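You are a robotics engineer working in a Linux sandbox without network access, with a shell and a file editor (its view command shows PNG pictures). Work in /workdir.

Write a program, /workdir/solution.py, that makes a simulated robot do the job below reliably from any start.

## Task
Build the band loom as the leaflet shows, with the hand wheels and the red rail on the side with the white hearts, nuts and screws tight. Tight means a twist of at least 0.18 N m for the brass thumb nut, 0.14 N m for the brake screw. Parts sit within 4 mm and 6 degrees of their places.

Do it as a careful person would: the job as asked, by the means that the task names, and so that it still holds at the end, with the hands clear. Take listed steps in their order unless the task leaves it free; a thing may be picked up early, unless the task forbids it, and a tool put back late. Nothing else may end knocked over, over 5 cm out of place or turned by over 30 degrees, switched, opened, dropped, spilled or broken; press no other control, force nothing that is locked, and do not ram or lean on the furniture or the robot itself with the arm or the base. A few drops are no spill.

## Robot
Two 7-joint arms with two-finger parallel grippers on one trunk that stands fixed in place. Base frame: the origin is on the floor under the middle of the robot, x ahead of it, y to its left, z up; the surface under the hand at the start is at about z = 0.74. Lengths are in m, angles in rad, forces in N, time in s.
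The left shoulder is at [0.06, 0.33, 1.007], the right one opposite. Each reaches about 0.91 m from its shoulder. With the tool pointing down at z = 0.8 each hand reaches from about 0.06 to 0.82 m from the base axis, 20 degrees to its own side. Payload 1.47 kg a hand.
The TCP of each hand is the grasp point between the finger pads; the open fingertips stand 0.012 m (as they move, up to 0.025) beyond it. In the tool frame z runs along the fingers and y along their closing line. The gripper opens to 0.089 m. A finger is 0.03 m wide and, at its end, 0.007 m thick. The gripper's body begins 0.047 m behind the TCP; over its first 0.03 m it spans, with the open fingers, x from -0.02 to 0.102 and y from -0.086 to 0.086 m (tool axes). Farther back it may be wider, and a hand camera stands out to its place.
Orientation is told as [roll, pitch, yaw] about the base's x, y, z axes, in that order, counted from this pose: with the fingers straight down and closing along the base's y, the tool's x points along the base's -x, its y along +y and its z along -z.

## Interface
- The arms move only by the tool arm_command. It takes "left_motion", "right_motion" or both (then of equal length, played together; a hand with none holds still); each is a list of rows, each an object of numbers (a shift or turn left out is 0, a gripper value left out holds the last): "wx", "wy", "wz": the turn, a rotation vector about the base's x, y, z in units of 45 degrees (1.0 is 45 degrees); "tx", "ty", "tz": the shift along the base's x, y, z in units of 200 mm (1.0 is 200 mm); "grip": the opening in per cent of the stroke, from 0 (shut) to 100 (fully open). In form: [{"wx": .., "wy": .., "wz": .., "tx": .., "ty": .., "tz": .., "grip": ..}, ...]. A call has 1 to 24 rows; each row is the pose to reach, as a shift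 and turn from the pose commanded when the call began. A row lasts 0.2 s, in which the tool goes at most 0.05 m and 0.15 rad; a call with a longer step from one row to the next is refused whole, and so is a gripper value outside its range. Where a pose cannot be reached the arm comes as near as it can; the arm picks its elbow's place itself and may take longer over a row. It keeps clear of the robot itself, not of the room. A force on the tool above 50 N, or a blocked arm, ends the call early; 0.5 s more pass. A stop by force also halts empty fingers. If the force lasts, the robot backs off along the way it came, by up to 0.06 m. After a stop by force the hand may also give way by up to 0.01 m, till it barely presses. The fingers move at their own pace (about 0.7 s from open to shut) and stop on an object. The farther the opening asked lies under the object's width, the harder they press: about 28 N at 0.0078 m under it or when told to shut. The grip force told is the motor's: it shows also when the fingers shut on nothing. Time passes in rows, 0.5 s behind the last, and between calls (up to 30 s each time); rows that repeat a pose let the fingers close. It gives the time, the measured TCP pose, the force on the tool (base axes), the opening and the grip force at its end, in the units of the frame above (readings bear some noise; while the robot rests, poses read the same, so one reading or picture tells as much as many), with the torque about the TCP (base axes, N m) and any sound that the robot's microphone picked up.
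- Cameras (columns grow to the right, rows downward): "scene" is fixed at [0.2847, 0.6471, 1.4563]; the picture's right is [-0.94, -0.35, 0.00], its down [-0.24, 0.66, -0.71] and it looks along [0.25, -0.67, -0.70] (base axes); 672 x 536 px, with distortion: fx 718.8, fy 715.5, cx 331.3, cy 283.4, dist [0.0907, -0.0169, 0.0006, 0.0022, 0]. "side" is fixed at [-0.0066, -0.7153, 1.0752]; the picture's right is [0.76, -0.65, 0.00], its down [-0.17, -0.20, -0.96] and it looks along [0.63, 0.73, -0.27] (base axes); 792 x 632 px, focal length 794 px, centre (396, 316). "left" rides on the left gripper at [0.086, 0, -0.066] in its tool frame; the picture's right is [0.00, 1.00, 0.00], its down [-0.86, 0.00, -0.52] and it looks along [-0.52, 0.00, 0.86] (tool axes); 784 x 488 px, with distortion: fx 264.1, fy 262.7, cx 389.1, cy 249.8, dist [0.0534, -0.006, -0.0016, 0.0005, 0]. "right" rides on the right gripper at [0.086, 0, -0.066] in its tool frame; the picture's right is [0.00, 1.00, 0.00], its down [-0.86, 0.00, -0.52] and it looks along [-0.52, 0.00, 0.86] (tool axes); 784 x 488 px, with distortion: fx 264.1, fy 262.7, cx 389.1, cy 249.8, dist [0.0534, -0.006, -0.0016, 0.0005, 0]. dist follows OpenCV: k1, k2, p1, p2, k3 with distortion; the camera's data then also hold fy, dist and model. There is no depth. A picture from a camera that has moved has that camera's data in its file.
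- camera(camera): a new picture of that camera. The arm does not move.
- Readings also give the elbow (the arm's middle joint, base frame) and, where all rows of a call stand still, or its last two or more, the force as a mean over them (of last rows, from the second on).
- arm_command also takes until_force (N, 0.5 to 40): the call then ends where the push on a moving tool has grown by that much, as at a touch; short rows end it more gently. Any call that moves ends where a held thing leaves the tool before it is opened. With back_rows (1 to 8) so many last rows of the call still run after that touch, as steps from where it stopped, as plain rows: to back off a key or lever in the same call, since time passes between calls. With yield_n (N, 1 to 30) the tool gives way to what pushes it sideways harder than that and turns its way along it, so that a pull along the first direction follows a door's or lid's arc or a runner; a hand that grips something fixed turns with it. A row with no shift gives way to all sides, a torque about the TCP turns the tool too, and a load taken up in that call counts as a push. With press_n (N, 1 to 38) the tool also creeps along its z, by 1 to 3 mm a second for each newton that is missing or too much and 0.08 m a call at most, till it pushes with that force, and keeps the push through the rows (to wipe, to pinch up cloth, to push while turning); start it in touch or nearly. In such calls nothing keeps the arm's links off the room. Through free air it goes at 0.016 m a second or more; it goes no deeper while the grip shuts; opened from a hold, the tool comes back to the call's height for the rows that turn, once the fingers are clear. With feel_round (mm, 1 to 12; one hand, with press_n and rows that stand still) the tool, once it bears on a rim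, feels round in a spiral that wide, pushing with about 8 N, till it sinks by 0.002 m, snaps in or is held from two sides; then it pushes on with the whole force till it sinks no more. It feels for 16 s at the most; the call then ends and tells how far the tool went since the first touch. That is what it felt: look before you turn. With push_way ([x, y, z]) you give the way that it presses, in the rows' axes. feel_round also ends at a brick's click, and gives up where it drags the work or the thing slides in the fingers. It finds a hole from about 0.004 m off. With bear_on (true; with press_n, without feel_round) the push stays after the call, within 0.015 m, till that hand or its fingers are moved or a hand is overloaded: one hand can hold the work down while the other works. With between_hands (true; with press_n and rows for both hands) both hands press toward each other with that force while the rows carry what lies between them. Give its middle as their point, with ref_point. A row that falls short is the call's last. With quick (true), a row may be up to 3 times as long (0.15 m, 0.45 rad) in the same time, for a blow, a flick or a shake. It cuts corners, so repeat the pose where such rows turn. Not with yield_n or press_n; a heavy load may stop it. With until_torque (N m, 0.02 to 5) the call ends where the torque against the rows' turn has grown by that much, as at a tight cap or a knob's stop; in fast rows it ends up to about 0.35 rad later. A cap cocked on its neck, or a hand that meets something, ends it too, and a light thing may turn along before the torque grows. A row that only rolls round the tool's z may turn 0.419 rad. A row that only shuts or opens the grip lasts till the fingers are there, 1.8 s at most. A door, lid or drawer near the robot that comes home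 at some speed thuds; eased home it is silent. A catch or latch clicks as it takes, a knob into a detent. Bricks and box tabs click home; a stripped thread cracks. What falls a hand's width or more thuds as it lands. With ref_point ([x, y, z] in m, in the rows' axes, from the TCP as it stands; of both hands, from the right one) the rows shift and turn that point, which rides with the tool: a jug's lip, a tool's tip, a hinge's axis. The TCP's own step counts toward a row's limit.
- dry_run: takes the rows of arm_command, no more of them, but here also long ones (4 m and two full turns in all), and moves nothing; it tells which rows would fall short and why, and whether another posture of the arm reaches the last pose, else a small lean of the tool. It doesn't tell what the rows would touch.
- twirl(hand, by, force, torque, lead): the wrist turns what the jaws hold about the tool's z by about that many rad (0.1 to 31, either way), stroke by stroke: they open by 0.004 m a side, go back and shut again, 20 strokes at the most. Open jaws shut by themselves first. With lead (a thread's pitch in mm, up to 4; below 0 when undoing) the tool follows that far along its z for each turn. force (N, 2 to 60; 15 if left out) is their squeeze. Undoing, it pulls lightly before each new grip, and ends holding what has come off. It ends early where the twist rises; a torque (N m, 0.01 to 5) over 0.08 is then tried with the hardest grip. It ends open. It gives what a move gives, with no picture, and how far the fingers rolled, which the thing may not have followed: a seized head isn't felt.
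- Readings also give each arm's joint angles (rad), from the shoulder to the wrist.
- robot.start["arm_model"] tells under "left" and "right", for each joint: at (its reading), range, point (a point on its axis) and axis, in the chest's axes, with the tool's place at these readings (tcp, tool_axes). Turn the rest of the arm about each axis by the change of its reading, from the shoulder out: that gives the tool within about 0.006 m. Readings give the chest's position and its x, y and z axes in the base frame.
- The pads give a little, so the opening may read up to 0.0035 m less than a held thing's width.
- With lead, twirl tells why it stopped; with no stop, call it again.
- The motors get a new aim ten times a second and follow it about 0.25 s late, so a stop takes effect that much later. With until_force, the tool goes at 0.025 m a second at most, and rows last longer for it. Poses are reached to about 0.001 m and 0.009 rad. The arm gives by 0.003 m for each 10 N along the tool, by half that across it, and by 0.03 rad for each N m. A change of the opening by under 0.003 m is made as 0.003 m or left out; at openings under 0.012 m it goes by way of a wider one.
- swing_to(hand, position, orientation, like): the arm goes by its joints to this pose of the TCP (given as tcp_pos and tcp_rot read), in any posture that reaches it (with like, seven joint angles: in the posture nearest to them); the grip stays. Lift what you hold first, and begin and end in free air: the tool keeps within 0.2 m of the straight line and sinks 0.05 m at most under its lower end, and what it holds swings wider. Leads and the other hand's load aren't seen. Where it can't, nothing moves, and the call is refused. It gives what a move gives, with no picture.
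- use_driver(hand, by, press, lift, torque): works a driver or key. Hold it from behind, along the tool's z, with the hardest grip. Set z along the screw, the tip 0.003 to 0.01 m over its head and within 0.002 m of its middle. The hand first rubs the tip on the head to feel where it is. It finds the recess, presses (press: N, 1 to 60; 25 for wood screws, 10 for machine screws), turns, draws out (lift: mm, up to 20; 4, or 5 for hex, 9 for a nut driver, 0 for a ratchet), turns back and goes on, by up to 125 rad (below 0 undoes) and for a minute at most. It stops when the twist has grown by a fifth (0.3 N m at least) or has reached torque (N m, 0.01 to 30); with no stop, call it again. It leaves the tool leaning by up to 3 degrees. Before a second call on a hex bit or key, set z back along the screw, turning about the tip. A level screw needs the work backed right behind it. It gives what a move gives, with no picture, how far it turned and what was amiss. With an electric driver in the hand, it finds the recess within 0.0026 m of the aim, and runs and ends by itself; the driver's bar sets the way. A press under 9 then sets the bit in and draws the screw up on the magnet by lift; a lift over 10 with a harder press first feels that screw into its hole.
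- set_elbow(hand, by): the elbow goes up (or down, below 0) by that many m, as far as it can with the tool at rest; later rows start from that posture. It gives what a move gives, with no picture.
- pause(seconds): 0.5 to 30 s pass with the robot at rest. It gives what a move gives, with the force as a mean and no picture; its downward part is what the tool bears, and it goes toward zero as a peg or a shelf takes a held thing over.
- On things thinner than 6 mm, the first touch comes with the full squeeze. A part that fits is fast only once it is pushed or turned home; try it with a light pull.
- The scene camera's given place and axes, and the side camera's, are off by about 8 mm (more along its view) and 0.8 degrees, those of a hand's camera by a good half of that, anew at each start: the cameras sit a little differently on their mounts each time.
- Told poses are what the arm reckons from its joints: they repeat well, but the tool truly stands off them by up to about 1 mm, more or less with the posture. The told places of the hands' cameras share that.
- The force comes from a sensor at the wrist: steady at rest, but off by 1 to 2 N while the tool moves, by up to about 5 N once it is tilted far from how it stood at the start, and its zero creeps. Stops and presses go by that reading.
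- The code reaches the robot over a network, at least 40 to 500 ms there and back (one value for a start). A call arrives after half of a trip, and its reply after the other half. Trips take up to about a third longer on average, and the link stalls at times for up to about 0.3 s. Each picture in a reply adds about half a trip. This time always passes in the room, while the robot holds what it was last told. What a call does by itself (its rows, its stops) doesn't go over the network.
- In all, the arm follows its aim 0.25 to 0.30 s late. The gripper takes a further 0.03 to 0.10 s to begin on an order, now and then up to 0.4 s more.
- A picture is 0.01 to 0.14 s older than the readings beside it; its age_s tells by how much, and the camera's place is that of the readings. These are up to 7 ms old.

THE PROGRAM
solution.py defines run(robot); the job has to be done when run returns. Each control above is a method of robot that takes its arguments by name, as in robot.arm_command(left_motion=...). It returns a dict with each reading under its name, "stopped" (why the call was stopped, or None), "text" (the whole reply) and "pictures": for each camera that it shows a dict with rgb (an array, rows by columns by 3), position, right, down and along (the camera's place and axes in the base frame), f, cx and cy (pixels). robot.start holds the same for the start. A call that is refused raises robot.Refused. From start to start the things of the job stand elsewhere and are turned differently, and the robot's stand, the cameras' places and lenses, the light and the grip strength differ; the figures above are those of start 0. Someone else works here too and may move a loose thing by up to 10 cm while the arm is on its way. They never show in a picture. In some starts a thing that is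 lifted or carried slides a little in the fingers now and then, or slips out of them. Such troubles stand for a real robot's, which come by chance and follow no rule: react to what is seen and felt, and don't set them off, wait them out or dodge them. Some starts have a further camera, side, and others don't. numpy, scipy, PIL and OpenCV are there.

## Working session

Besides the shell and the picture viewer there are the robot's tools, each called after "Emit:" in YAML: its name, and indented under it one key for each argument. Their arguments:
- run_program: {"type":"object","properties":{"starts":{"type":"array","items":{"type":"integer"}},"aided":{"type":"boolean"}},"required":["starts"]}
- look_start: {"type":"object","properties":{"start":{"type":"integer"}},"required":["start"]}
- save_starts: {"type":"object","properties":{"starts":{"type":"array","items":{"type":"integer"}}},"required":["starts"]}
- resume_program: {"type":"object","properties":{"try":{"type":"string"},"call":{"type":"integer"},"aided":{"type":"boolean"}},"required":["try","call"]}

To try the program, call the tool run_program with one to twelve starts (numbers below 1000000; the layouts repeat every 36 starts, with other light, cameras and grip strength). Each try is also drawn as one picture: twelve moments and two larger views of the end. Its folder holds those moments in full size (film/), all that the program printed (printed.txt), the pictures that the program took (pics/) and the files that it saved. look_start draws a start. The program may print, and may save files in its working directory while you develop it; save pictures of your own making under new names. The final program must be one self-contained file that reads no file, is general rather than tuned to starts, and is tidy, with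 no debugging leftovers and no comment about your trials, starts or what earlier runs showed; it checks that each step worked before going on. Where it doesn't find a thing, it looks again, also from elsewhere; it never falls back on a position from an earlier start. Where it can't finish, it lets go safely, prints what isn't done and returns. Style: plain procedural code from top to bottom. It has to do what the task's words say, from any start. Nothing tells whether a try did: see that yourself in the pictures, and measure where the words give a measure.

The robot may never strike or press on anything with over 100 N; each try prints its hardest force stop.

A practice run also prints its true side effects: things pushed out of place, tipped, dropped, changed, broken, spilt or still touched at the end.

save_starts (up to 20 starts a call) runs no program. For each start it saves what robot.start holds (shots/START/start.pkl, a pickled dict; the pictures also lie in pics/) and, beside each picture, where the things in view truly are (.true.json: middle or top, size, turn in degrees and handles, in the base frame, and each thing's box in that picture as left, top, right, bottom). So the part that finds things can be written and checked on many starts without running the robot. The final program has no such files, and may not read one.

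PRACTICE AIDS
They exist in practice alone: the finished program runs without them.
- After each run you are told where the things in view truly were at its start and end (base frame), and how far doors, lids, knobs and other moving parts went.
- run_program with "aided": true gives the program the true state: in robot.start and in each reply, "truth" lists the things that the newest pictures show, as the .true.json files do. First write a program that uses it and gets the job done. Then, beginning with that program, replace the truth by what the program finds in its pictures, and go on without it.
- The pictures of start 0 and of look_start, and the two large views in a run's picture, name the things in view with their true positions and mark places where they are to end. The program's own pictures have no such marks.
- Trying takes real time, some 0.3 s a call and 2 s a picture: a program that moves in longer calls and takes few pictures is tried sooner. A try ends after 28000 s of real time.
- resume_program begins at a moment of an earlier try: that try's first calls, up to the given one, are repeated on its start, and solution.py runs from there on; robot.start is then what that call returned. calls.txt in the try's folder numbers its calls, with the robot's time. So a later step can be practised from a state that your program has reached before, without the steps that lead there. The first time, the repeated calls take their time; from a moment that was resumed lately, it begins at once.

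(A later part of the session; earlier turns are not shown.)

```bash
cd /workdir; cat src/e_find.py
```

```text
# ---------------------------------------------------------------- finding things

def covers(kind, points, margin):
    """Which points lie over the mat or the base, grown by the margin."""
    over = np.zeros(len(points), bool)
    for thing in every(kind):
        reach = S["models"][kind]["boxes"][0, 1, :2] + margin
        over |= (np.abs(apply(inverse(thing["pose"]), points)[:, :2]) < reach).all(1)
    return over


def grounds(middle, reach, step, margin):
    """Grid points round a place, on each surface that may bear a thing there."""
    x, y = np.meshgrid(*(np.arange(-r, r + step, step) for r in np.broadcast_to(reach, 2)))
    points = np.c_[x.ravel() + middle[0], y.ravel() + middle[1], np.zeros(x.size)]
    if not every("mat"):
        return points + MAT_Z * Z
    off_base = ~covers("base", points, -margin)
    return np.vstack([points[off_base & ~covers("mat", points, -margin)] + TABLE_Z * Z,
                      points[off_base & covers("mat", points, margin)] + MAT_Z * Z,
                      points[covers("base", points, margin)] + BASE_Z * Z])


def ground_under(point):
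    return BASE_Z if covers("base", point[None], 0)[0] else MAT_Z if covers("mat", point[None], 0)[0] else TABLE_Z


def orientations(model, step, leaning):
    """The orientations in which a thing may lie, or else lean."""
    ups = model["rests"]
    if leaning:
        slopes = [a for a in np.arange(0, 360, 22.5) if a % 90 or model["round"]]
        ups = [turn(axis, a) @ up for axis, up in ((Y, Z), (X, Z), (Z, X))[:3 - 2 * model["round"]] for a in slopes]
    headings = turn(Z, np.arange(0, 360, 180 / np.ceil(min(model["size"] / step * 1.2, 45))))
    R = np.concatenate([headings @ turn_onto(up, Z) for up in ups])
    return R[distinct(model, R, 3 if len(headings) > 40 else 7)]


def search_step(model):
    return np.clip(model["size"] / 14, 2.5 * MM, 8 * MM)


def prepared(view, colour, others):
    """A view with its distances to the edges of a colour, and the depth at which known things block it."""
    depth = np.where(view["free"], np.float32(9), np.float32(0))
    for thing in others:
        if thing["kind"] not in ("mat", "base", "leaflet"):
            for box in S["models"][thing["kind"]]["hulls"]:
                uv, local = project(view, apply(thing["pose"], list(itertools.product(*box.T))))
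                if local[:, 2].min() > 0.02:
                    hull = cv2.fillConvexPoly(np.zeros(depth.shape, np.uint8), cv2.convexHull(uv.astype(np.int32)), 1)
                    np.minimum(depth, local[:, 2].max(), out=depth, where=hull > 0)
    coloured = has_colour(view["rgb"], colour).astype(np.uint8)
    distances = edge_distances(view, coloured)
    return dict(view, distances=distances, depth=depth.astype(np.float16),
                nearest=np.where(cv2.dilate(coloured, np.ones((7, 7))), distances.min(0), np.uint8(255)))


def in_sight(view, points):
    """Which points a prepared view shows, their pixels and their depths."""
    uv, local = project(view, points)
    return (at_pixels(view["depth"], uv) > local[..., 2]) & (local[..., 2] > 0.03), uv, local[..., 2]


def match(model, poses, views, slack, least=-1):
    """How well the outline at each pose lies on edges in the views; poses that fall under the least are given up."""
    tally, alive = np.zeros((len(poses), 2)), np.ones(len(poses), bool)
    for view in views:
        shown = np.flatnonzero(alive)
        shown = shown[in_sight(view, poses[shown, :3, 3])[0] | (model["size"] > 0.1)]
        for first in range(0, len(shown), 4000):
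            some = shown[first:first + 4000]
            tally[some] += np.transpose(outline_match(model, poses[some], view, slack))
        alive &= tally[:, 1] > least * tally[:, 0] - 0.2
    return alive * tally[:, 1] / (tally[:, 0] + 0.6)


def guesses(model, views, middle, reach, thorough):
    """Poses on a grid round a place at which the model may be, the likeliest first."""
    step = search_step(model)
    thickness = np.sort(model["high"] - model["low"])[1]
    ground = grounds(middle, reach, step, min(model["size"] / 3, 0.03))
    choices = [(ground, orientations(model, step, False))]
    if thorough:
        choices.append((ground, orientations(model, step, True)))
    elif model["size"] < 0.05:
        brink = covers("mat", ground, 0.02) & ~covers("mat", ground, -0.01)
        choices.append((ground[brink], orientations(model, step, True)))
    poses, scores = np.zeros((0, 4, 4)), np.zeros(0)
    for points, R in choices:
        heights = np.round(lowest(model, R), 3)
        for height in np.unique(heights):
            seeds, votes = points + height * Z, np.zeros((2, len(points)))
            for view in views:
                shown, uv, depth = in_sight(view, seeds)
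                near = at_pixels(view["nearest"], uv)
                votes += [shown, shown & (near < 255) & (near * depth / view["f"] / 4 < thickness / 2 + step)]
            seeds = seeds[(votes[1] >= min(len(views), 2)) & (votes[1] >= 0.5 * votes[0])]
            for some in np.array_split(seeds, len(seeds) * np.sum(heights == height) // 40000 + 1):
                fresh = pose(some[:, None], R[heights == height]).reshape(-1, 4, 4)
                poses, scores = np.concatenate([poses, fresh]), np.r_[scores, match(model, fresh, views, step, 0.35)]
                best = np.argsort(-scores)[:min(np.count_nonzero(scores), 20000)]
                poses, scores = poses[best], scores[best]
    return poses


def polished(model, poses, views):
    """The best matching pose round each of these rough ones, and its match."""
    random = np.random.default_rng(0)
    for reach in search_step(model) * np.array([0.9, 0.45, 0.25]):
        steps = random.uniform(-reach, reach, (90, 4)) * (np.arange(90) > 0)[:, None]
        tries = pose(poses[:, None, :3, 3] + steps[:, :3] * [1, 1, 0.3],
                     turn(Z, np.degrees(steps[:, 3] / model["radius"])) @ poses[:, None, :3, :3])
        scores = match(model, tries.reshape(-1, 4, 4), views, reach / 2).reshape(len(poses), -1)
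        poses = tries[np.arange(len(poses)), scores.argmax(1)]
    return poses, scores.max(1)


def laid_flat(model, T):
    """The pose in which the thing rests on the surface under it, if it nearly does."""
    ups = (model["flips"] @ model["rests"].T).transpose(0, 2, 1).reshape(-1, 3)
    up = T[2, :3]
    if model["round"]:
        ups = np.c_[np.outer(length(ups[:, :2]), unit(up[:2])), ups[:, 2]]
    rest = ups[np.argmax(ups @ up)]
    if rest @ up < 0.96:
        return None
    R = turn_onto(T[:3, :3] @ rest, Z) @ T[:3, :3]
    return pose([*T[:2, 3], ground_under(T[:3, 3]) + lowest(model, R)], R)


def settle(kind, T, views, others):
    """Fits a thing as it lies flat and as it leans; gives the merit and the pose of the more credible fit."""
    model, fits = S["models"][kind], []
    free = fit_pose(kind, T, views, others, (3, 3, 2, 1.5))
    flat = laid_flat(model, T)
    flat = laid_flat(model, free) if flat is None else pose(T[:3, 3], flat[:3, :3])
    if flat is not None:
        flat = fit_pose(kind, flat, views, others, (3, 2, 1.5, 1.5), (0.02, 0.02, 3e-4, 1e-4, 1e-4, 0.5))
        fits.append((merit(kind, flat, views, others) - hovering(kind, flat, others), flat))
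    fits.append((merit(kind, free, views, others) - hovering(kind, free, others) - 0.05, free))
    return max(fits, key=lambda fit: fit[0])


def hovering(kind, T, others):
    """What speaks against a pose that touches no surface, or sinks into one or into a thing, unless it is at a seat."""
    if any(length(spot_pose(seat)[:2, 3] - T[:2, 3]) < 4 * MM for seat in empty_seats(kind)):
        return 0
    model = S["models"][kind]
    below = [level for level in (TABLE_Z, MAT_Z, BASE_Z) if level <= ground_under(T[:3, 3]) + 0.009]
    height = T[2, 3] - lowest(model, T[:3, :3]) - np.array(below)
    off_ground = np.clip(20 * (height - 2 * MM), 0, 0.12) + np.clip(25 * (-height - 1 * MM), 0, 0.5)
    buried = [inside(S["models"][other["kind"]], apply(inverse(other["pose"]) @ T, model["patches"][-1][0])).mean()
              for other in others if T[2, 2] < 0.95]
    return off_ground.min() + 0.3 * sum(buried)


def look_alikes(model, T):
    """Other poses in which the thing would fill much the same room: turned over or round, or slid along."""
    extent, middle = model["high"] - model["low"], (model["high"] + model["low"]) / 2
    if model["size"] < 0.06:
        bulk, R = model["body"].mean(0), orientations(model, 0.003, False)
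        poses = pose(apply(T, bulk) - R @ bulk, R)
        poses[:, 2, 3] = ground_under(T[:3, 3]) + lowest(model, R)
        return np.concatenate([poses, [T @ pose(2 * bulk[2] * Z, turn(X, 180))]])
    R = Rotation.create_group("O").as_matrix()
    R = np.concatenate([[np.eye(3)], R[np.abs(np.abs(R) @ extent - extent).max(1) < 5 * MM]])
    poses = [T @ pose(middle - r @ middle, r) for r in R[distinct(model, R, 10)]]
    poses = np.array([other for other in poses if (laid_flat(model, other) is None) == (laid_flat(model, T) is None)])
    slides = np.arange(-48, 49, 4) * MM if model["size"] > 0.1 else [0]
    return shifted(poses[:, None], np.outer(slides, T[:3, np.argmax(extent)])).reshape(-1, 4, 4)


def leans_round(kind, T, views, others):
    """The likeliest poses in which the thing would lean a little more or less, on the same ground."""
    model = S["models"][kind]
    R = np.concatenate([turn(turn(Z, a) @ X, [10, 22]) for a in range(0, 360, 45)]) @ T[:3, :3]
    poses = pose(T[:3, 3] + np.outer(lowest(model, R) - lowest(model, T[:3, :3]), Z), R)
    rough, scores = polished(model, poses, views)
    fitted = [fit_pose(kind, T, views, others, (8, 6, 4, 3, 2)) for T in poses if model["size"] > 0.06]
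    return [*rough[np.argsort(-scores)[:3]], *sorted(fitted, key=lambda T: -merit(kind, T, views, others))[:2]]


def overlaps(kind, T, others):
    """Whether a thing at a pose would lie in one of the others, or under the leaflet."""
    body = apply(T, S["models"][kind]["body"])
    for other in others:
        model, local = S["models"][other["kind"]], apply(inverse(other["pose"]), body)
        zenith = 9 * other["pose"][2, :3]
        within = blocked(model, local, zenith, 0) if other["kind"] == "leaflet" else inside(model, local)
        if within.mean() > {"base": 0.45, "leaflet": 0.6, "mat": 1}.get(other["kind"], 0.25):
            return True
    return False


def nearest_views(views, point, count):
    """The prepared views that show a point from nearest by."""
    showing = [view for view in views if in_sight(view, point)[0]]
    return sorted(showing, key=lambda view: length(project(view, point)[1]))[:count]


def empty_seats(kind):
    return [seat for seat in S["seats"] if seat["kind"] == kind and seat["on"]["pose"] is not None and not seat["part"]]


def likely_poses(kind, middle, reach):
    """Sets of poses near a place: where lost things of this kind were, and at all depths in each empty seat."""
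    sets = [t["last"][None] for t in lost(S["things"]) if t["kind"] == kind and t.get("last") is not None]
    for seat in empty_seats(kind):
        rises = np.arange(-THREAD * bool(seat["torque"]), min(seat["depth"], 0.025), 0.003)
        sets.append(shifted(spot_pose(seat), np.outer(rises, Z)))
    return [poses for poses in sets if (np.abs(poses[0, :2, 3] - middle[:2]) < np.add(reach, 0.01)).all()]


def candidates(kind, views, middle, reach, thorough, count):
    """The best fitting thing of this kind at each of the likeliest places."""
    model, others, places, found = S["models"][kind], known(), [], []
    views = [prepared(view, model["colour"], others) for view in views]
    poses = guesses(model, views, middle, reach, thorough)
    for T in likely_poses(kind, middle, reach):
        near = nearest_views(views, T[0, :3, 3], 6)
        if near:
            places.append((*polished(model, T, near), near))
    while len(poses) and len(places) < 3 * count + 2:
        here = length(poses[:, :3, 3] - poses[0, :3, 3]) < min(0.4 * model["size"], 0.03)
        tries, poses = poses[here][:300], poses[~here]
        near = nearest_views(views, tries[0, :3, 3], 6)
        if near and not overlaps(kind, tries[0], others):
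            places.append((*polished(model, tries[distinct(model, tries[:, :3, :3], 25)[:6]], near), near))
    for tries, scores, near in sorted(places, key=lambda place: -place[1].max()):
        tries = tries[np.argsort(-scores)[:3]]
        if len(found) == count or overlaps(kind, tries[0], [c for c in found if c["merit"] > SURE]):
            continue
        fits = [settle(kind, T, near, others) for T in tries]
        score, T = max(fits, key=lambda fit: fit[0])
        beaten = 0.2
        while thorough and beaten < score < SURE:
            beaten = score + 0.02
            fits += [settle(kind, lean, near, others) for lean in leans_round(kind, T, near, others)]
            score, T = max(fits, key=lambda fit: fit[0])
        if score > 0.3:
            tries = look_alikes(model, T)
            tries = polished(model, tries, near)[0] if len(tries) < 25 else tries
            tries = sorted(tries, key=lambda T: -merit(kind, T, near[:3], others, 4))[:3]
            score, T = max(fits + [settle(kind, T, near, others) for T in tries], key=lambda fit: fit[0])
        plain = [dict(view, distances=None, depth=None, nearest=None) for view in near[:4]]
        found.append(dict(kind=kind, pose=T, merit=score, views=plain))
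    return found


def merit(kind, T, views, others, radius=2.5):
    score, count = agreement(kind, T, views, others, radius, np.inf if S["models"][kind]["round"] else 1.5)
    return score * count / (count + 0.25)


def known(without=()):
    return [t for t in S["things"] if t["pose"] is not None and not any(t is w for w in without)]


def find(things, views, middle, reach, least=SURE, thorough=False):
    """Gives the things that have no pose the best fitting ones near a place; tells the doubtful fits left over."""
    kinds = [thing["kind"] for thing in lost(things)]
    found = [c for kind in sorted(set(kinds)) for c in candidates(kind, views, middle, reach, thorough, len(kinds) + 2)]
    found.sort(key=lambda c: -c["merit"])
    for c in found:
        waiting = [thing for thing in lost(things) if thing["kind"] == c["kind"]]
        if waiting and c["merit"] > least and not overlaps(c["kind"], c["pose"], known()):
            waiting[0].update(c)
            if S["models"][c["kind"]]["footed"]:
                tell_foot(waiting[0])
    return [c for c in found if c["merit"] > 0.25 and not overlaps(c["kind"], c["pose"], known())]


def tell_foot(thing):
    """A post's foot is the end that it was before; else the lower end or, if it has toppled, the one nearer the mat."""
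    T, last, mat = thing["pose"], thing.get("last"), every("mat")[0]
    ends = apply(inverse(mat["pose"]) @ T, np.outer([-0.03, 0.03], Z))
    upright = np.diff(3 * ends[:, 2] + (np.abs(ends[:, :2]) - S["models"]["mat"]["high"][:2]).max(1))[0]
    if last is not None and abs(last[:3, 2] @ T[:3, 2]) > 0.7:
        upright = last[:3, 2] @ T[:3, 2]
    if upright < 0:
        thing["pose"] = T @ pose(R=turn(Y, 180))
    if abs(T[2, 2]) < 0.8:
        thing["toppled"] = True


def lost(things):
    return [thing for thing in things if thing["pose"] is None]


def look(hand, target, count, distance=0.26):
    """Takes pictures of a place from sides that differ as much as the arm allows."""
    ray = CAMERA_AXES @ unit(np.array([0, -0.3, 1]))
    downward = turn(Y, np.degrees(np.arcsin(-ray[0]))) @ TOOL_AT_ZERO
    leans = [np.eye(3)] + [turn(turn(Z, a) @ X, b) for a in range(0, 360, 30) for b in (18, 33, 48)]
    R = (np.array(leans)[:, None] @ turn(Z, np.arange(0, 360, 30)) @ downward).reshape(-1, 3, 3)
    R = R[R[:, 2, 2] < -0.7]
    tools, rays = pose(target - R @ (CAMERA_AT + distance * ray), R), R @ ray
    joints, usable = in_reach(hand, tools)
    around = obstacles()
    usable &= (hand_room(tools, FULL_GAP, around) > 0.015) & (arm_room(hand, joints, around) > 0.015)
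    for other in known():
        if length(other["pose"][:3, 3] - target) > 0.03 and other["kind"] not in ("mat", "base"):
            model, back = S["models"][other["kind"]], inverse(other["pose"])
            usable &= ~blocked(model, apply(back, target - distance * rays), apply(back, target), 0)
    views, fresh = [], np.full(len(R), 2.0)
    while len(views) < count and usable.any():
        effort = np.abs(joints - natural_joints(hand)).max(1)
        k = np.argmax(np.where(usable, fresh - 0.2 * effort - 2 * np.abs(rays[:, 2] + 0.92) - R[:, 2, 2], -9))
        usable[k] = False
        try:
            travel(hand, tools[k], None if S["held"][hand] else FULL_GAP)
        except Blocked:
            continue
        views.append(take_view(hand))
        apart = np.arccos(np.clip((np.einsum("nij,ij->n", R, R[k]) - 1) / 2, -1, 1))
        fresh = np.minimum(fresh, np.minimum(length(rays - rays[k]) / 0.6, 1) + np.minimum(apart / 1.4, 1))
    return views


def reset_calibration(views):
    S.update(mount=dict.fromkeys(HANDS, np.eye(4)), zero=dict.fromkeys(HANDS, np.zeros(7)))
    for view in views:
        place_view(view)


def calibrate(views, radii):
    """Finds how the cameras sit on their mounts and how far the joints read off, together with the base's pose."""
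    base = every("base")[0]
    prior = np.diag(1 / np.square([1, 1, 1e-6, 1e-6, 1e-6, 1] + 2 * ([0.0015] * 6 + [0.0003] * 7)))
    for radius in radii:
        offsets = [np.r_[step_between(S["mount"][hand], np.eye(4)), -S["zero"][hand]] for hand in HANDS]
        H, g = prior.copy(), prior @ np.concatenate([np.zeros(6), *offsets])
        for view in views:
            edges = shown_edges(S["models"]["base"], base["pose"], view, known([base]))
            edges = edges[np.abs(edges[:, 2]) < 1e-4]
            if len(edges) > 30:
                e = edge_misses(edges, base["pose"], view, radius)
                shift, spin = view["levers"][:3].T, view["levers"][3:].T
                shift = shift + np.cross(spin, base["pose"][:3, 3] - view["tool"][:3, 3])
                by_arm = np.c_[e["by_camera"], -e["by_thing"] @ np.c_[shift, spin].T]
                J = np.hstack([e["by_thing"]] + [by_arm * (view["hand"] == hand) for hand in HANDS])
                H, g = H + J.T * e["weight"] @ J, g + J.T * e["weight"] @ e["miss"]
        steps = np.linalg.solve(H, g)
        base["pose"] = nudged(base["pose"], steps[:6])
        for hand, step in zip(HANDS, steps[6:].reshape(2, 13)):
            S["mount"][hand] = S["mount"][hand] @ nudged(np.eye(4), step[:6])
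            S["zero"][hand] = S["zero"][hand] + step[6:]
        for view in views:
            place_view(view)
```

```bash
cd /workdir; cat src/f_survey.py src/g_plan.py
```

```text
# ---------------------------------------------------------------- the first look round

def set_up(robot):
    start = robot.start
    S.update(robot=robot, reading=start, arms=start["arm_model"], chest=np.array(start["chest position"]),
             things=[], seats=[], failed=[], held=dict.fromkeys(HANDS),
             models={kind: make_model(shape) for kind, shape in SHAPES.items()})
    reset_calibration([])
    for hand in HANDS:
        move(hand, shifted(tool_pose(hand), Z * (1.1 - tool_pose(hand)[2, 3])), gap=FULL_GAP)
    for hand in HANDS:
        swing(hand, park_pose(hand))


def add(*kinds):
    things = [dict(kind=kind, pose=None) for kind in kinds]
    S["things"] += things
    return things


def levelled(T, height):
    return pose([*T[:2, 3], height], turn(Z, np.degrees(np.arctan2(T[1, 0], T[0, 0]))))


def on_base(x, y, z=0):
    """A point given in mm from the middle of the base's top, with the hearts toward -x."""
    return apply(every("base")[0]["pose"], np.array([x, y, z]) * MM)


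def calibrated(views):
    """Calibrates the cameras on the base; tells how well it then shows to the hand that sees it less well."""
    base = every("base")[0]
    base["pose"] = levelled(base["pose"], BASE_Z)
    for widest in (20, 28, 14):
        calibrate(views, np.geomspace(widest, 1.5, 40))
        worst = min(agreement("base", base["pose"], [view for view in views if view["hand"] == hand])[0]
                    for hand in {view["hand"] for view in views})
        if worst > 0.72:
            break
    return worst


def find_leaflet(leaflet, views):
    """Gives the leaflet its best pose and tells its merit; its printed frames mimic its edges, so slides are tried."""
    lose(leaflet)
    poses, fits = [c["pose"] for c in candidates("leaflet", views, (0.8, 0), 0.3, False, 3)], [(0, None)]
    for _ in range(2):
        poses = [fit_pose("leaflet", T, views, known(), (8, 6, 4, 3)) for T in poses]
        fits += [(merit("leaflet", T, views, known()), T) for T in poses]
        score, T = max(fits, key=lambda fit: fit[0])
        poses = shifted(T, np.outer(np.arange(-0.12, 0.13, 0.012), T[:3, 1])) if score else []
    leaflet["pose"] = T
    return score


def find_base():
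    """Finds the base and the leaflet from high above."""
    base, leaflet = add("base", "leaflet")
    views = []
    for hand, y, least in (("left", 0.05, 0.5), ("left", 0.2, LIKELY), ("right", -0.15, 0.25)):
        views += look(hand, np.array([0.58, y, MAT_Z]), 3, 0.43)
        find([base], views[::-1], (0.55, 0), (0.35, 0.4), 0.15)
        if base["pose"] is None or calibrated(views) < SURE:
            base["pose"] = None
            reset_calibration(views)
        elif find_leaflet(leaflet, views) > least:
            return views
    raise Trouble("the base or the leaflet was not found")


def whiteness(points, views):
    """How white the views show these points, by the median."""
    pixels = [(view, project(view, points)[0]) for view in views]
    return np.median(np.vstack([at_pixels(view["rgb"], uv)[at_pixels(view["free"], uv)] for view, uv in pixels]).min(1))


def find_hearts(views):
    """Turns the base's frame so that the white hearts lie toward its -x."""
    base = every("base")[0]
    here, opposite = (whiteness([on_base(x, -55), on_base(x, 55)], views) for x in (-69, 69))
    log("hearts", here, opposite)
    if opposite > here:
        base["pose"] = base["pose"] @ pose(R=turn(Z, 180))


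def find_mat(views):
    """The mat is the green patch round the base."""
    x, y = np.meshgrid(np.arange(-500, 500, 4), np.arange(-700, 700, 4))
    points = apply(every("base")[0]["pose"], np.stack([x, y, np.full(x.shape, -24)], 2) * MM)
    votes = np.zeros(x.shape)
    for view in views:
        uv = project(view, points)[0]
        votes += at_pixels(view["free"], uv) * (has_colour(at_pixels(view["rgb"], uv), "green") - 0.4)
    green = cv2.morphologyEx((votes > 0.5).astype(np.uint8), cv2.MORPH_OPEN, np.ones((3, 3)))
    patch = max(cv2.findContours(green, cv2.RETR_EXTERNAL, cv2.CHAIN_APPROX_NONE)[0], key=cv2.contourArea)
    corners = cv2.boxPoints(cv2.minAreaRect(points[patch[:, 0, 1], patch[:, 0, 0], :2].astype(np.float32)))
    short = min(corners[1] - corners[0], corners[2] - corners[1], key=length)
    guess = pose([*corners.mean(0), MAT_Z], turn(Z, np.degrees(np.arctan2(short[1], short[0]))))
    fitted = fit_pose("mat", guess, views, known(), (8, 6, 4, 3, 2), (0.02, 0.02, 1e-5, 1e-5, 1e-5, 0.1))
    add("mat")[0]["pose"] = fitted


def look_round():
    """Takes pictures of the whole work place with both hands, and calibrates their cameras on the base."""
    views = find_base()
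    middle = on_base(0, 0)
    for hand, places in (("left", [(-0.12, 0.33), (0.1, 0.36), (0.2, 0.15)]), ("right", [(-0.1, -0.33), (0.1, -0.3)])):
        views += look(hand, middle, 4)
        for x, y in places:
            views += look(hand, middle + [x, y, 0], 2)
    if calibrated(views) < SURE:
        raise Trouble("the cameras could not be calibrated")
    find_leaflet(every("leaflet")[0], views)
    find_hearts(views)
    return views


def look_closer(point, count, distance):
    """Pictures of a place by the hand that is nearer to it, or else by the other."""
    for hand in sorted(HANDS, key=lambda hand: (not S["held"][hand], length(shoulder(hand) - point))):
        views = look(hand, point, count, distance)
        if views:
            return views
    return []


def seek(things, views, middle, reach, least=LIKELY):
    """Finds things in the views, looking closer where a fit is doubtful; tells whether all are found."""
    for thorough in (False, True):
        doubtful = find(things, views, middle, reach, thorough=thorough)
        for c in doubtful[:len(lost(things)) + 2]:
            same = [thing for thing in lost(things) if thing["kind"] == c["kind"]]
            if same and not overlaps(c["kind"], c["pose"], known()):
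                close = look_closer(c["pose"][:3, 3], 3, 0.15 + S["models"][c["kind"]]["size"] / 2)
                views += close
                find(lost(things), close + c["views"][:max(2 - len(close), 0)], c["pose"][:3, 3], 0.03, least, True)
        if not lost(things):
            return True
    return False


def seek_everywhere(things, views, first=0):
    """Searches the whole work place, with more pictures from elsewhere for as long as something is missing."""
    rounds = [([], LIKELY), ([(x, y) for y in (380, 130, -130, -380) for x in (-140, 170)], LIKELY - 0.04),
              ([(x, y) for y in (-460, -230, 0, 230, 460) for x in (-180, 40, 260)], LIKELY - 0.09)]
    for places, least in rounds[first:]:
        views += [view for x, y in places for view in look_closer(on_base(x, y, -24), 1, 0.24)]
        if seek(things, views[-22:], on_base(60, 0), (0.33, 0.58) if places else (0.31, 0.47), least):
            return
    raise Trouble(f"the {lost(things)[0]['kind']} was not found")


def find_holder(thing):
    """A holder is under the thing that it holds."""
    kind = HOLDERS[thing["kind"]]
    along = thing["pose"][:3, 2 if S["models"][thing["kind"]]["round"] else 0]
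    guess = pose(thing["pose"][:3, 3], turn(Z, np.degrees(np.arctan2(along[1], along[0]))))
    guess = levelled(guess, ground_under(guess[:3, 3]) - S["models"][kind]["low"][2])
    guess = fit_pose(kind, guess, thing["views"], known(), (3, 2), (0.001, 0.001, 1e-5, 1e-5, 1e-5, 0.01))
    add(kind)[0]["pose"] = guess


def find_parts(views):
    find_mat(views)
    held = add(*HOLDERS)
    seek_everywhere(held, views)
    for thing in held:
        find_holder(thing)
    for kinds in (["screw block"], ["red rail", "blue rail"], ["notched post"] * 4 + ["grooved post"] * 2,
                  ["washer"] * 2, ["nut"] * 2, ["screw"] * 2):
        seek_everywhere(add(*kinds), views)
    for thing in S["things"]:
        thing.pop("views", None)


# ---------------------------------------------------------------- planning grips

def grips_of(kind):
    """Tool poses in a thing's frame, the widths there, and costs that are low for a broad hold near the middle."""
    model = S["models"][kind]
    if "grips" not in model:
        across, back = (a.ravel() * MM for a in np.meshgrid(np.arange(-14.5, 15), np.arange(1.5, 25)))
        found = []
        for axis, width, points, insets in GRIPS[kind]:
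            width, reach, rows = width * MM, tip_reach(width * MM), []
            by_faces = model["round"] and axis[2] == 1
            under = width / 2 - (1.2 if by_faces else 0.5) * MM
            pads = [np.c_[across, np.full(across.shape, side * under), reach - back] for side in (-1, 1)]
            R = turn_onto(Y, axis) @ turn(Y, [0] if by_faces else np.arange(0, 360, 15))[:, None] @ turn(Z, [0, 180])
            R = R.reshape(-1, 3, 3)
            asides = (0, -0.01, 0.01, -0.02, 0.02)[:5 if by_faces else 3 if model["size"] < 0.06 else 1]
            for point, inset, aside in itertools.product(np.array(points) * MM, np.array(insets) * MM, asides):
                tools = pose(point - R @ [aside, 0, reach - inset], R)
                room = gaps(placed_boxes(hand_model(width + PLAY), tools), placed_boxes(model, np.eye(4))).min(1)
                rows += [(T, min(inside(model, apply(T, pad)).sum() for pad in pads), length(point), aside)
                         for T in tools[room > (2 if model["round"] else 4) * MM]]
            broadest = min(max(row[1] for row in rows), 250)
            for T, area, offset, aside in rows:
                if area > 0.15 * broadest:
                    cost = 0.25 * broadest / min(area, broadest) + offset * (4 + 50 * offset) + 50 * abs(aside)
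                    found.append((T, width, cost, aside == 0))
        model["grips"] = dict(zip(("tools", "widths", "costs", "centred"), map(np.array, zip(*found))))
    return model["grips"]


def variants(model, T):
    """The poses that are as good for a thing as this one."""
    if not model["round"]:
        return T @ pose(R=model["swaps"])
    level = unit(np.cross(Z, T[:3, 2])) if abs(T[2, 2]) < 0.9999 else Y
    R = np.stack([np.cross(level, T[:3, 2]), level, T[:3, 2]], 1)
    return pose(T[:3, 3], (R @ model["swaps"][:, None] @ turn(Z, np.arange(0, 360, 15))).reshape(-1, 3, 3))


def aligned(model, T, goal):
    """The pose that is as good as the goal and needs the least turn from T."""
    options = goal[:3, :3] @ model["swaps"]
    if model["round"]:
        options = [turn_onto(T[:3, 2], R[:, 2]) @ T[:3, :3] for R in options]
    return pose(goal[:3, 3], max(options, key=lambda R: np.trace(R.T @ T[:3, :3])))


def backed(T, distance):
    return shifted(T, -distance * T[..., :3, 2])


def efforts(tools, width, play, rise, around):
    """For both hands, what it costs to work at each tool pose: coming along the fingers, closing and going up."""
    costs, gap = np.full((2, len(tools)), np.inf), width + play
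    ok = np.flatnonzero((tools[:, 2, 2] < -0.38) & (np.abs(tools[:, 2, 1]) < 0.72))
    room = np.full(len(tools), 0.008)
    for back, up in ((0, 0), (APPROACH / 2, 0), (APPROACH, 0), (0, rise / 2), (0, rise)):
        if len(ok):
            room[ok] = np.minimum(room[ok], hand_room(shifted(backed(tools[ok], back), up * Z), gap, around, 0.011))
            ok = ok[room[ok] > 0.6 * MM]
    ok = ok[gaps(placed_boxes(solid(finger_boxes(width)[:2]), tools[ok]), around, 1 * MM).min(1) > 0]
    for k, hand in enumerate(HANDS):
        near = ok[length(tools[ok, :3, 3] - 0.25 * tools[ok, :3, 2] - shoulder(hand)) < 0.8]
        if len(near):
            poses = np.concatenate([tools[near], backed(tools[near], APPROACH), shifted(tools[near], rise * Z)])
            joints, reached = in_reach(hand, poses)
            reached &= arm_room(hand, joints, around) > 0.01
            joints, reached = joints.reshape(3, -1, 7), reached.reshape(3, -1).all(0)
            strain = 0.02 * joints[0, :, 6] ** 2 + 0.1 * joints[0, :, 4] ** 2
            strain += 2 * np.maximum(0.9 - joints[..., 3].min(0), 0)
            slant = 2.5 * (1 + tools[near, 2, 2]) + 1.5 * np.abs(tools[near, 2, 1])
            costs[k, near] = np.where(reached, strain + slant + 120 * (0.008 - room[near]), np.inf)
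        for T in (T for failed, T in S["failed"] if failed == hand):
            costs[k] += 1.5 * (length(tools[:, :3, 3] - T[:3, 3]) < 0.02) * (
                np.einsum("nij,ij->n", tools[:, :3, :3], T[:3, :3]) > 2.8)
    return costs


def holds(kind, spot, around, grips, wanted, play, leans=(0,)):
    """For both hands and each wanted grip: the least cost and the tool pose of holding a thing at a spot.

    A thing may lean about its x in the closing fingers, at a cost.
    """
    poses = np.array([variants(S["models"][kind], spot_pose(spot) @ pose(R=turn(X, lean))) for lean in leans])
    tools = poses.reshape(-1, 1, 4, 4) @ grips["tools"]
    costs = np.full((2,) + tools.shape[:2], np.inf)
    for width in np.unique(grips["widths"][wanted]):
        some = wanted & (grips["widths"] == width)
        costs[:, :, some] = efforts(tools[:, some].reshape(-1, 4, 4), width, play, spot["depth"] + HOVER,
                                    around).reshape(2, len(tools), -1)
    costs += np.repeat(np.abs(leans) / 12, poses.shape[1])[:, None]
    return costs.min(1), tools[costs.argmin(1), np.arange(len(wanted))]


def make_spot(on, at, depth=0, **details):
    """A place for a part, given in the frame of the thing it is on; depth is how far the part goes down into it."""
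    return dict(on=on, at=at, depth=depth, **details)


def spot_pose(spot):
    return spot["on"]["pose"] @ spot["at"]


def depth_of(thing):
    """How far a thing has to rise to be free of what it may be in or on."""
    return max([0.018] + [seat["depth"] for seat in empty_seats(thing["kind"])
                          if length(spot_pose(seat)[:2, 3] - thing["pose"][:2, 3]) < 0.01])


def stopovers(thing, around):
    """Free places where a thing can be put down to be gripped anew or by the other hand."""
    model, mat = S["models"][thing["kind"]], every("mat")[0]
    x, y = np.meshgrid(np.arange(-0.15, 0.151, 0.015), np.arange(-0.39, 0.391, 0.015))
    points = np.c_[x.ravel(), y.ravel(), np.zeros(x.size)]
    frames = mat["pose"] @ pose(points + 0.03 * Z)
    room = gaps((frames, np.tile([1e-3, 1e-3, 0.03], (len(points), 1))), around, 0.08)
    reach = np.max([length(frames[:, :2, 3] - shoulder(hand)[:2]) for hand in HANDS], 0)
    worth, spots = np.minimum(room, 0.065) - 0.15 * np.abs(reach - 0.58), []
    for _ in range(3):
        point = points[np.argmax(np.where(room > min(model["radius"], 0.025) + 0.008, worth, -9))]
        worth = worth - 0.05 * (length(points - point) < 0.12)
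        for up in model["steady"]:
            R = turn(Z, np.arange(0, 360, 45)) @ turn_onto(up, Z)
            spots += [make_spot(mat, pose(point + lowest(model, r) * Z, r @ flip))
                      for r in R[distinct(model, R, 10)] for flip in model["flips"][:1 + model["footed"]]]
    return [spot for spot in spots if gaps(placed_boxes(model, spot_pose(spot)), around).min() > 0.01
            and covers("mat", apply(spot_pose(spot), model["body"]), -0.01).all()]


def cradle_spots(thing, around):
    """A rail is rolled over by way of a free cradle, in whose slots it rests on one of its long edges."""
    model, mat, spots = S["models"][thing["kind"]], every("mat")[0], []
    for cradle, side, (roll, edge) in itertools.product(every("cradle"), (-1, 1), ((45, -3), (135, 9))):
        R = turn(X, side * roll)
        T = cradle["pose"] @ pose(MM * (11.4 * Z - R @ [0, -9 * side, edge]), R)
        if "rail" in thing["kind"] and gaps(placed_boxes(model, shifted(T, 0.012 * Z)), around).min() > 0:
            spots.append(make_spot(mat, inverse(mat["pose"]) @ T))
    return spots


def tipping_spots(thing, spots):
    """A nut on its head is let go just over the mat and nearly on its rim, onto which it then tips."""
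    return [make_spot(spot["on"], shifted(spot["at"] @ pose(R=turn(Y, -14)), 5 * MM * Z)) for spot in spots
            if thing["kind"] == "nut" and thing["pose"][2, 2] < -0.9 and spot["at"][2, 0] > 0.99]


def route(thing, goal, hops, play):
    """The cheapest way of a thing to its goal in so many moves at the most: its cost and its first move."""
    kind, around, grips = thing["kind"], obstacles([thing]), grips_of(thing["kind"])
    wanted = grips["centred"] | (play < PLAY)
    spots = [goal, make_spot(thing, np.eye(4), depth_of(thing))]
    options = [holds(kind, goal, around, grips, wanted, play),
               holds(kind, spots[1], around, grips, wanted, play, (0, -10, 10, -18, 18) if "rail" in kind else (0,))]
    wanted = (grips["centred"] & (hops > 2)) | np.isfinite(options[0][0]).any(0) | np.isfinite(options[1][0]).any(0)
    if hops > 1 and np.isfinite(options[1][0]).any():
        free = stopovers(thing, around)
        spots += free + cradle_spots(thing, around) + tipping_spots(thing, free)
        options += [holds(kind, spot, around, grips, wanted, play) for spot in spots[2:]]
    costs = np.array([option[0] + grips["costs"] / 2 for option in options])
    moves = np.array([(costs + leaving).min((1, 2)) for leaving in costs]) + 1.2
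    moves[:, 1] = np.inf
    remaining = np.r_[0, np.full(len(spots) - 1, np.inf)]
    for _ in range(hops - 1):
        remaining = np.minimum(remaining, (moves + remaining).min(1))
    stop = np.argmin(moves[1] + remaining)
    k, g = np.unravel_index(np.argmin(costs[1] + costs[stop]), costs.shape[1:])
    return dict(cost=moves[1, stop] + remaining[stop], thing=thing, spot=spots[stop], hand=HANDS[k], play=play,
                grip=grips["tools"][g], width=grips["widths"][g], take=options[1][1][k, g], put=options[stop][1][k, g])


def plan(things, goal):
    """The next move for one of the things, the one that gets to the goal most easily if any gets there at once."""
    best = min((route(thing, goal, 1, PLAY) for thing in things), key=lambda way: way["cost"])
    for thing, (hops, play, good) in itertools.product(things, ((2, PLAY, 3.3), (6, PLAY / 2, 9))):
        if best["cost"] > (good if thing is things[0] else 99):
            best = min(best, route(thing, goal, hops, play), key=lambda way: way["cost"])
    return best


def any_grip(thing):
    """The easiest way to pick a part up, never mind how it can then be set down."""
    grips, spot = grips_of(thing["kind"]), make_spot(thing, np.eye(4), depth_of(thing))
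    costs, tools = holds(thing["kind"], spot, obstacles([thing]), grips, grips["widths"] > 0, PLAY / 2)
    k, g = np.unravel_index(np.argmin(costs + grips["costs"]), costs.shape)
    return dict(cost=costs[k, g], thing=thing, hand=HANDS[k], play=PLAY / 2, grip=grips["tools"][g],
                width=grips["widths"][g], take=tools[k, g])


def touches(model, T, heading):
    """Poses of the shut fingers from which to move a part along a heading, and which of them press on its top.

    They stand behind it, or on top of it if it rolls or lies on something smoother than the mat.
    """
    fingers, middle = finger_model(0), apply(T, model["body"].mean(0))
    leans = np.concatenate([turn(X, [0, -25, 25]), turn(Y, [-25, 25])])[:, None] @ turn(Z, [0, 90, 180, 270])
    R, ground = heading @ leans.reshape(-1, 3, 3) @ TOOL_AT_ZERO, ground_under(middle)
    low = pose(np.c_[middle[:2] - tip_reach(0) * R[:, :2, 2], ground + 3 * MM + lowest(fingers, R)], R)
    ways = np.tile(-heading[:, 0], (len(R), 1))
    if ground != MAT_Z or (model["round"] and abs(T[2, 2]) < 0.7):
        tops = [shifted(low, (apply(T, point) - middle) * [1, 1, 0]) for point in model["body"][:8]]
        low, ways = np.concatenate([low] + tops), np.vstack([ways, np.tile(Z, (8 * len(R), 1))])
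    tools = shifted(low, np.arange(0, model["radius"] + 0.04, 2 * MM)[:, None, None] * ways)
    clear = gaps(placed_boxes(fingers, tools), placed_boxes(model, T)).min(2) > 1 * MM
    return tools[clear.argmax(0), np.arange(len(ways))], ways[:, 2] > 0


def way_out(thing):
    """The best push that takes a part from where there is no room for a grip into the open."""
    kind, T, around = thing["kind"], thing["last"], obstacles([thing])
    model, grips, ways = S["models"][kind], grips_of(kind), []
    ground, along = ground_under(T[:3, 3]), max(T[:2, :3].T * (model["high"] - model["low"])[:, None], key=length)
    tall = around[0][:, 2, 3] + (np.abs(around[0][:, 2, :3]) * around[1]).sum(1) > ground + 4 * MM
    for heading in turn(Z, np.degrees(np.arctan2(along[1], along[0])) + np.arange(0, 360, 45)):
        tools, on_top = touches(model, T, heading)
        for distance in (0.03, 0.06, 0.1):
            shifts = np.outer(np.linspace(0, distance, 11), heading[:, 0])
            room = gaps(placed_boxes(model, shifted(T, shifts)), (around[0][tall], around[1][tall])).min(1)
            jams = room.min() < np.clip(room[0] - 2 * MM, -7 * MM, -2 * MM)
            if jams or ground_under(T[:3, 3] + 1.3 * shifts[-1]) != ground:
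                break
            costs = np.max([efforts(shifted(tools, shift), 0, 0, HOVER, around) for shift in shifts[::2]], 0)
            costs += on_top * (1 + 30 * length(backed(tools, -tip_reach(0))[:, :2, 3] - T[:2, 3]))
            k, g = np.unravel_index(np.argmin(costs), costs.shape)
            if np.isinf(costs[k, g]):
                break
            end = make_spot(dict(pose=shifted(T, shifts[-1])), np.eye(4), 0.018)
            choice = np.isfinite(holds(kind, end, around, grips, grips["centred"], PLAY)[0]).sum()
            ways.append(dict(worth=np.log1p(choice) + 30 * room[-1] - 15 * distance - costs[k, g] / 2, hand=HANDS[k],
                             tool=tools[g], on_top=on_top[g], shift=shifts[-1]))
    if not ways:
        raise Blocked(f"there is no room to grip the {kind} or to push it")
    return max(ways, key=lambda way: way["worth"])
```

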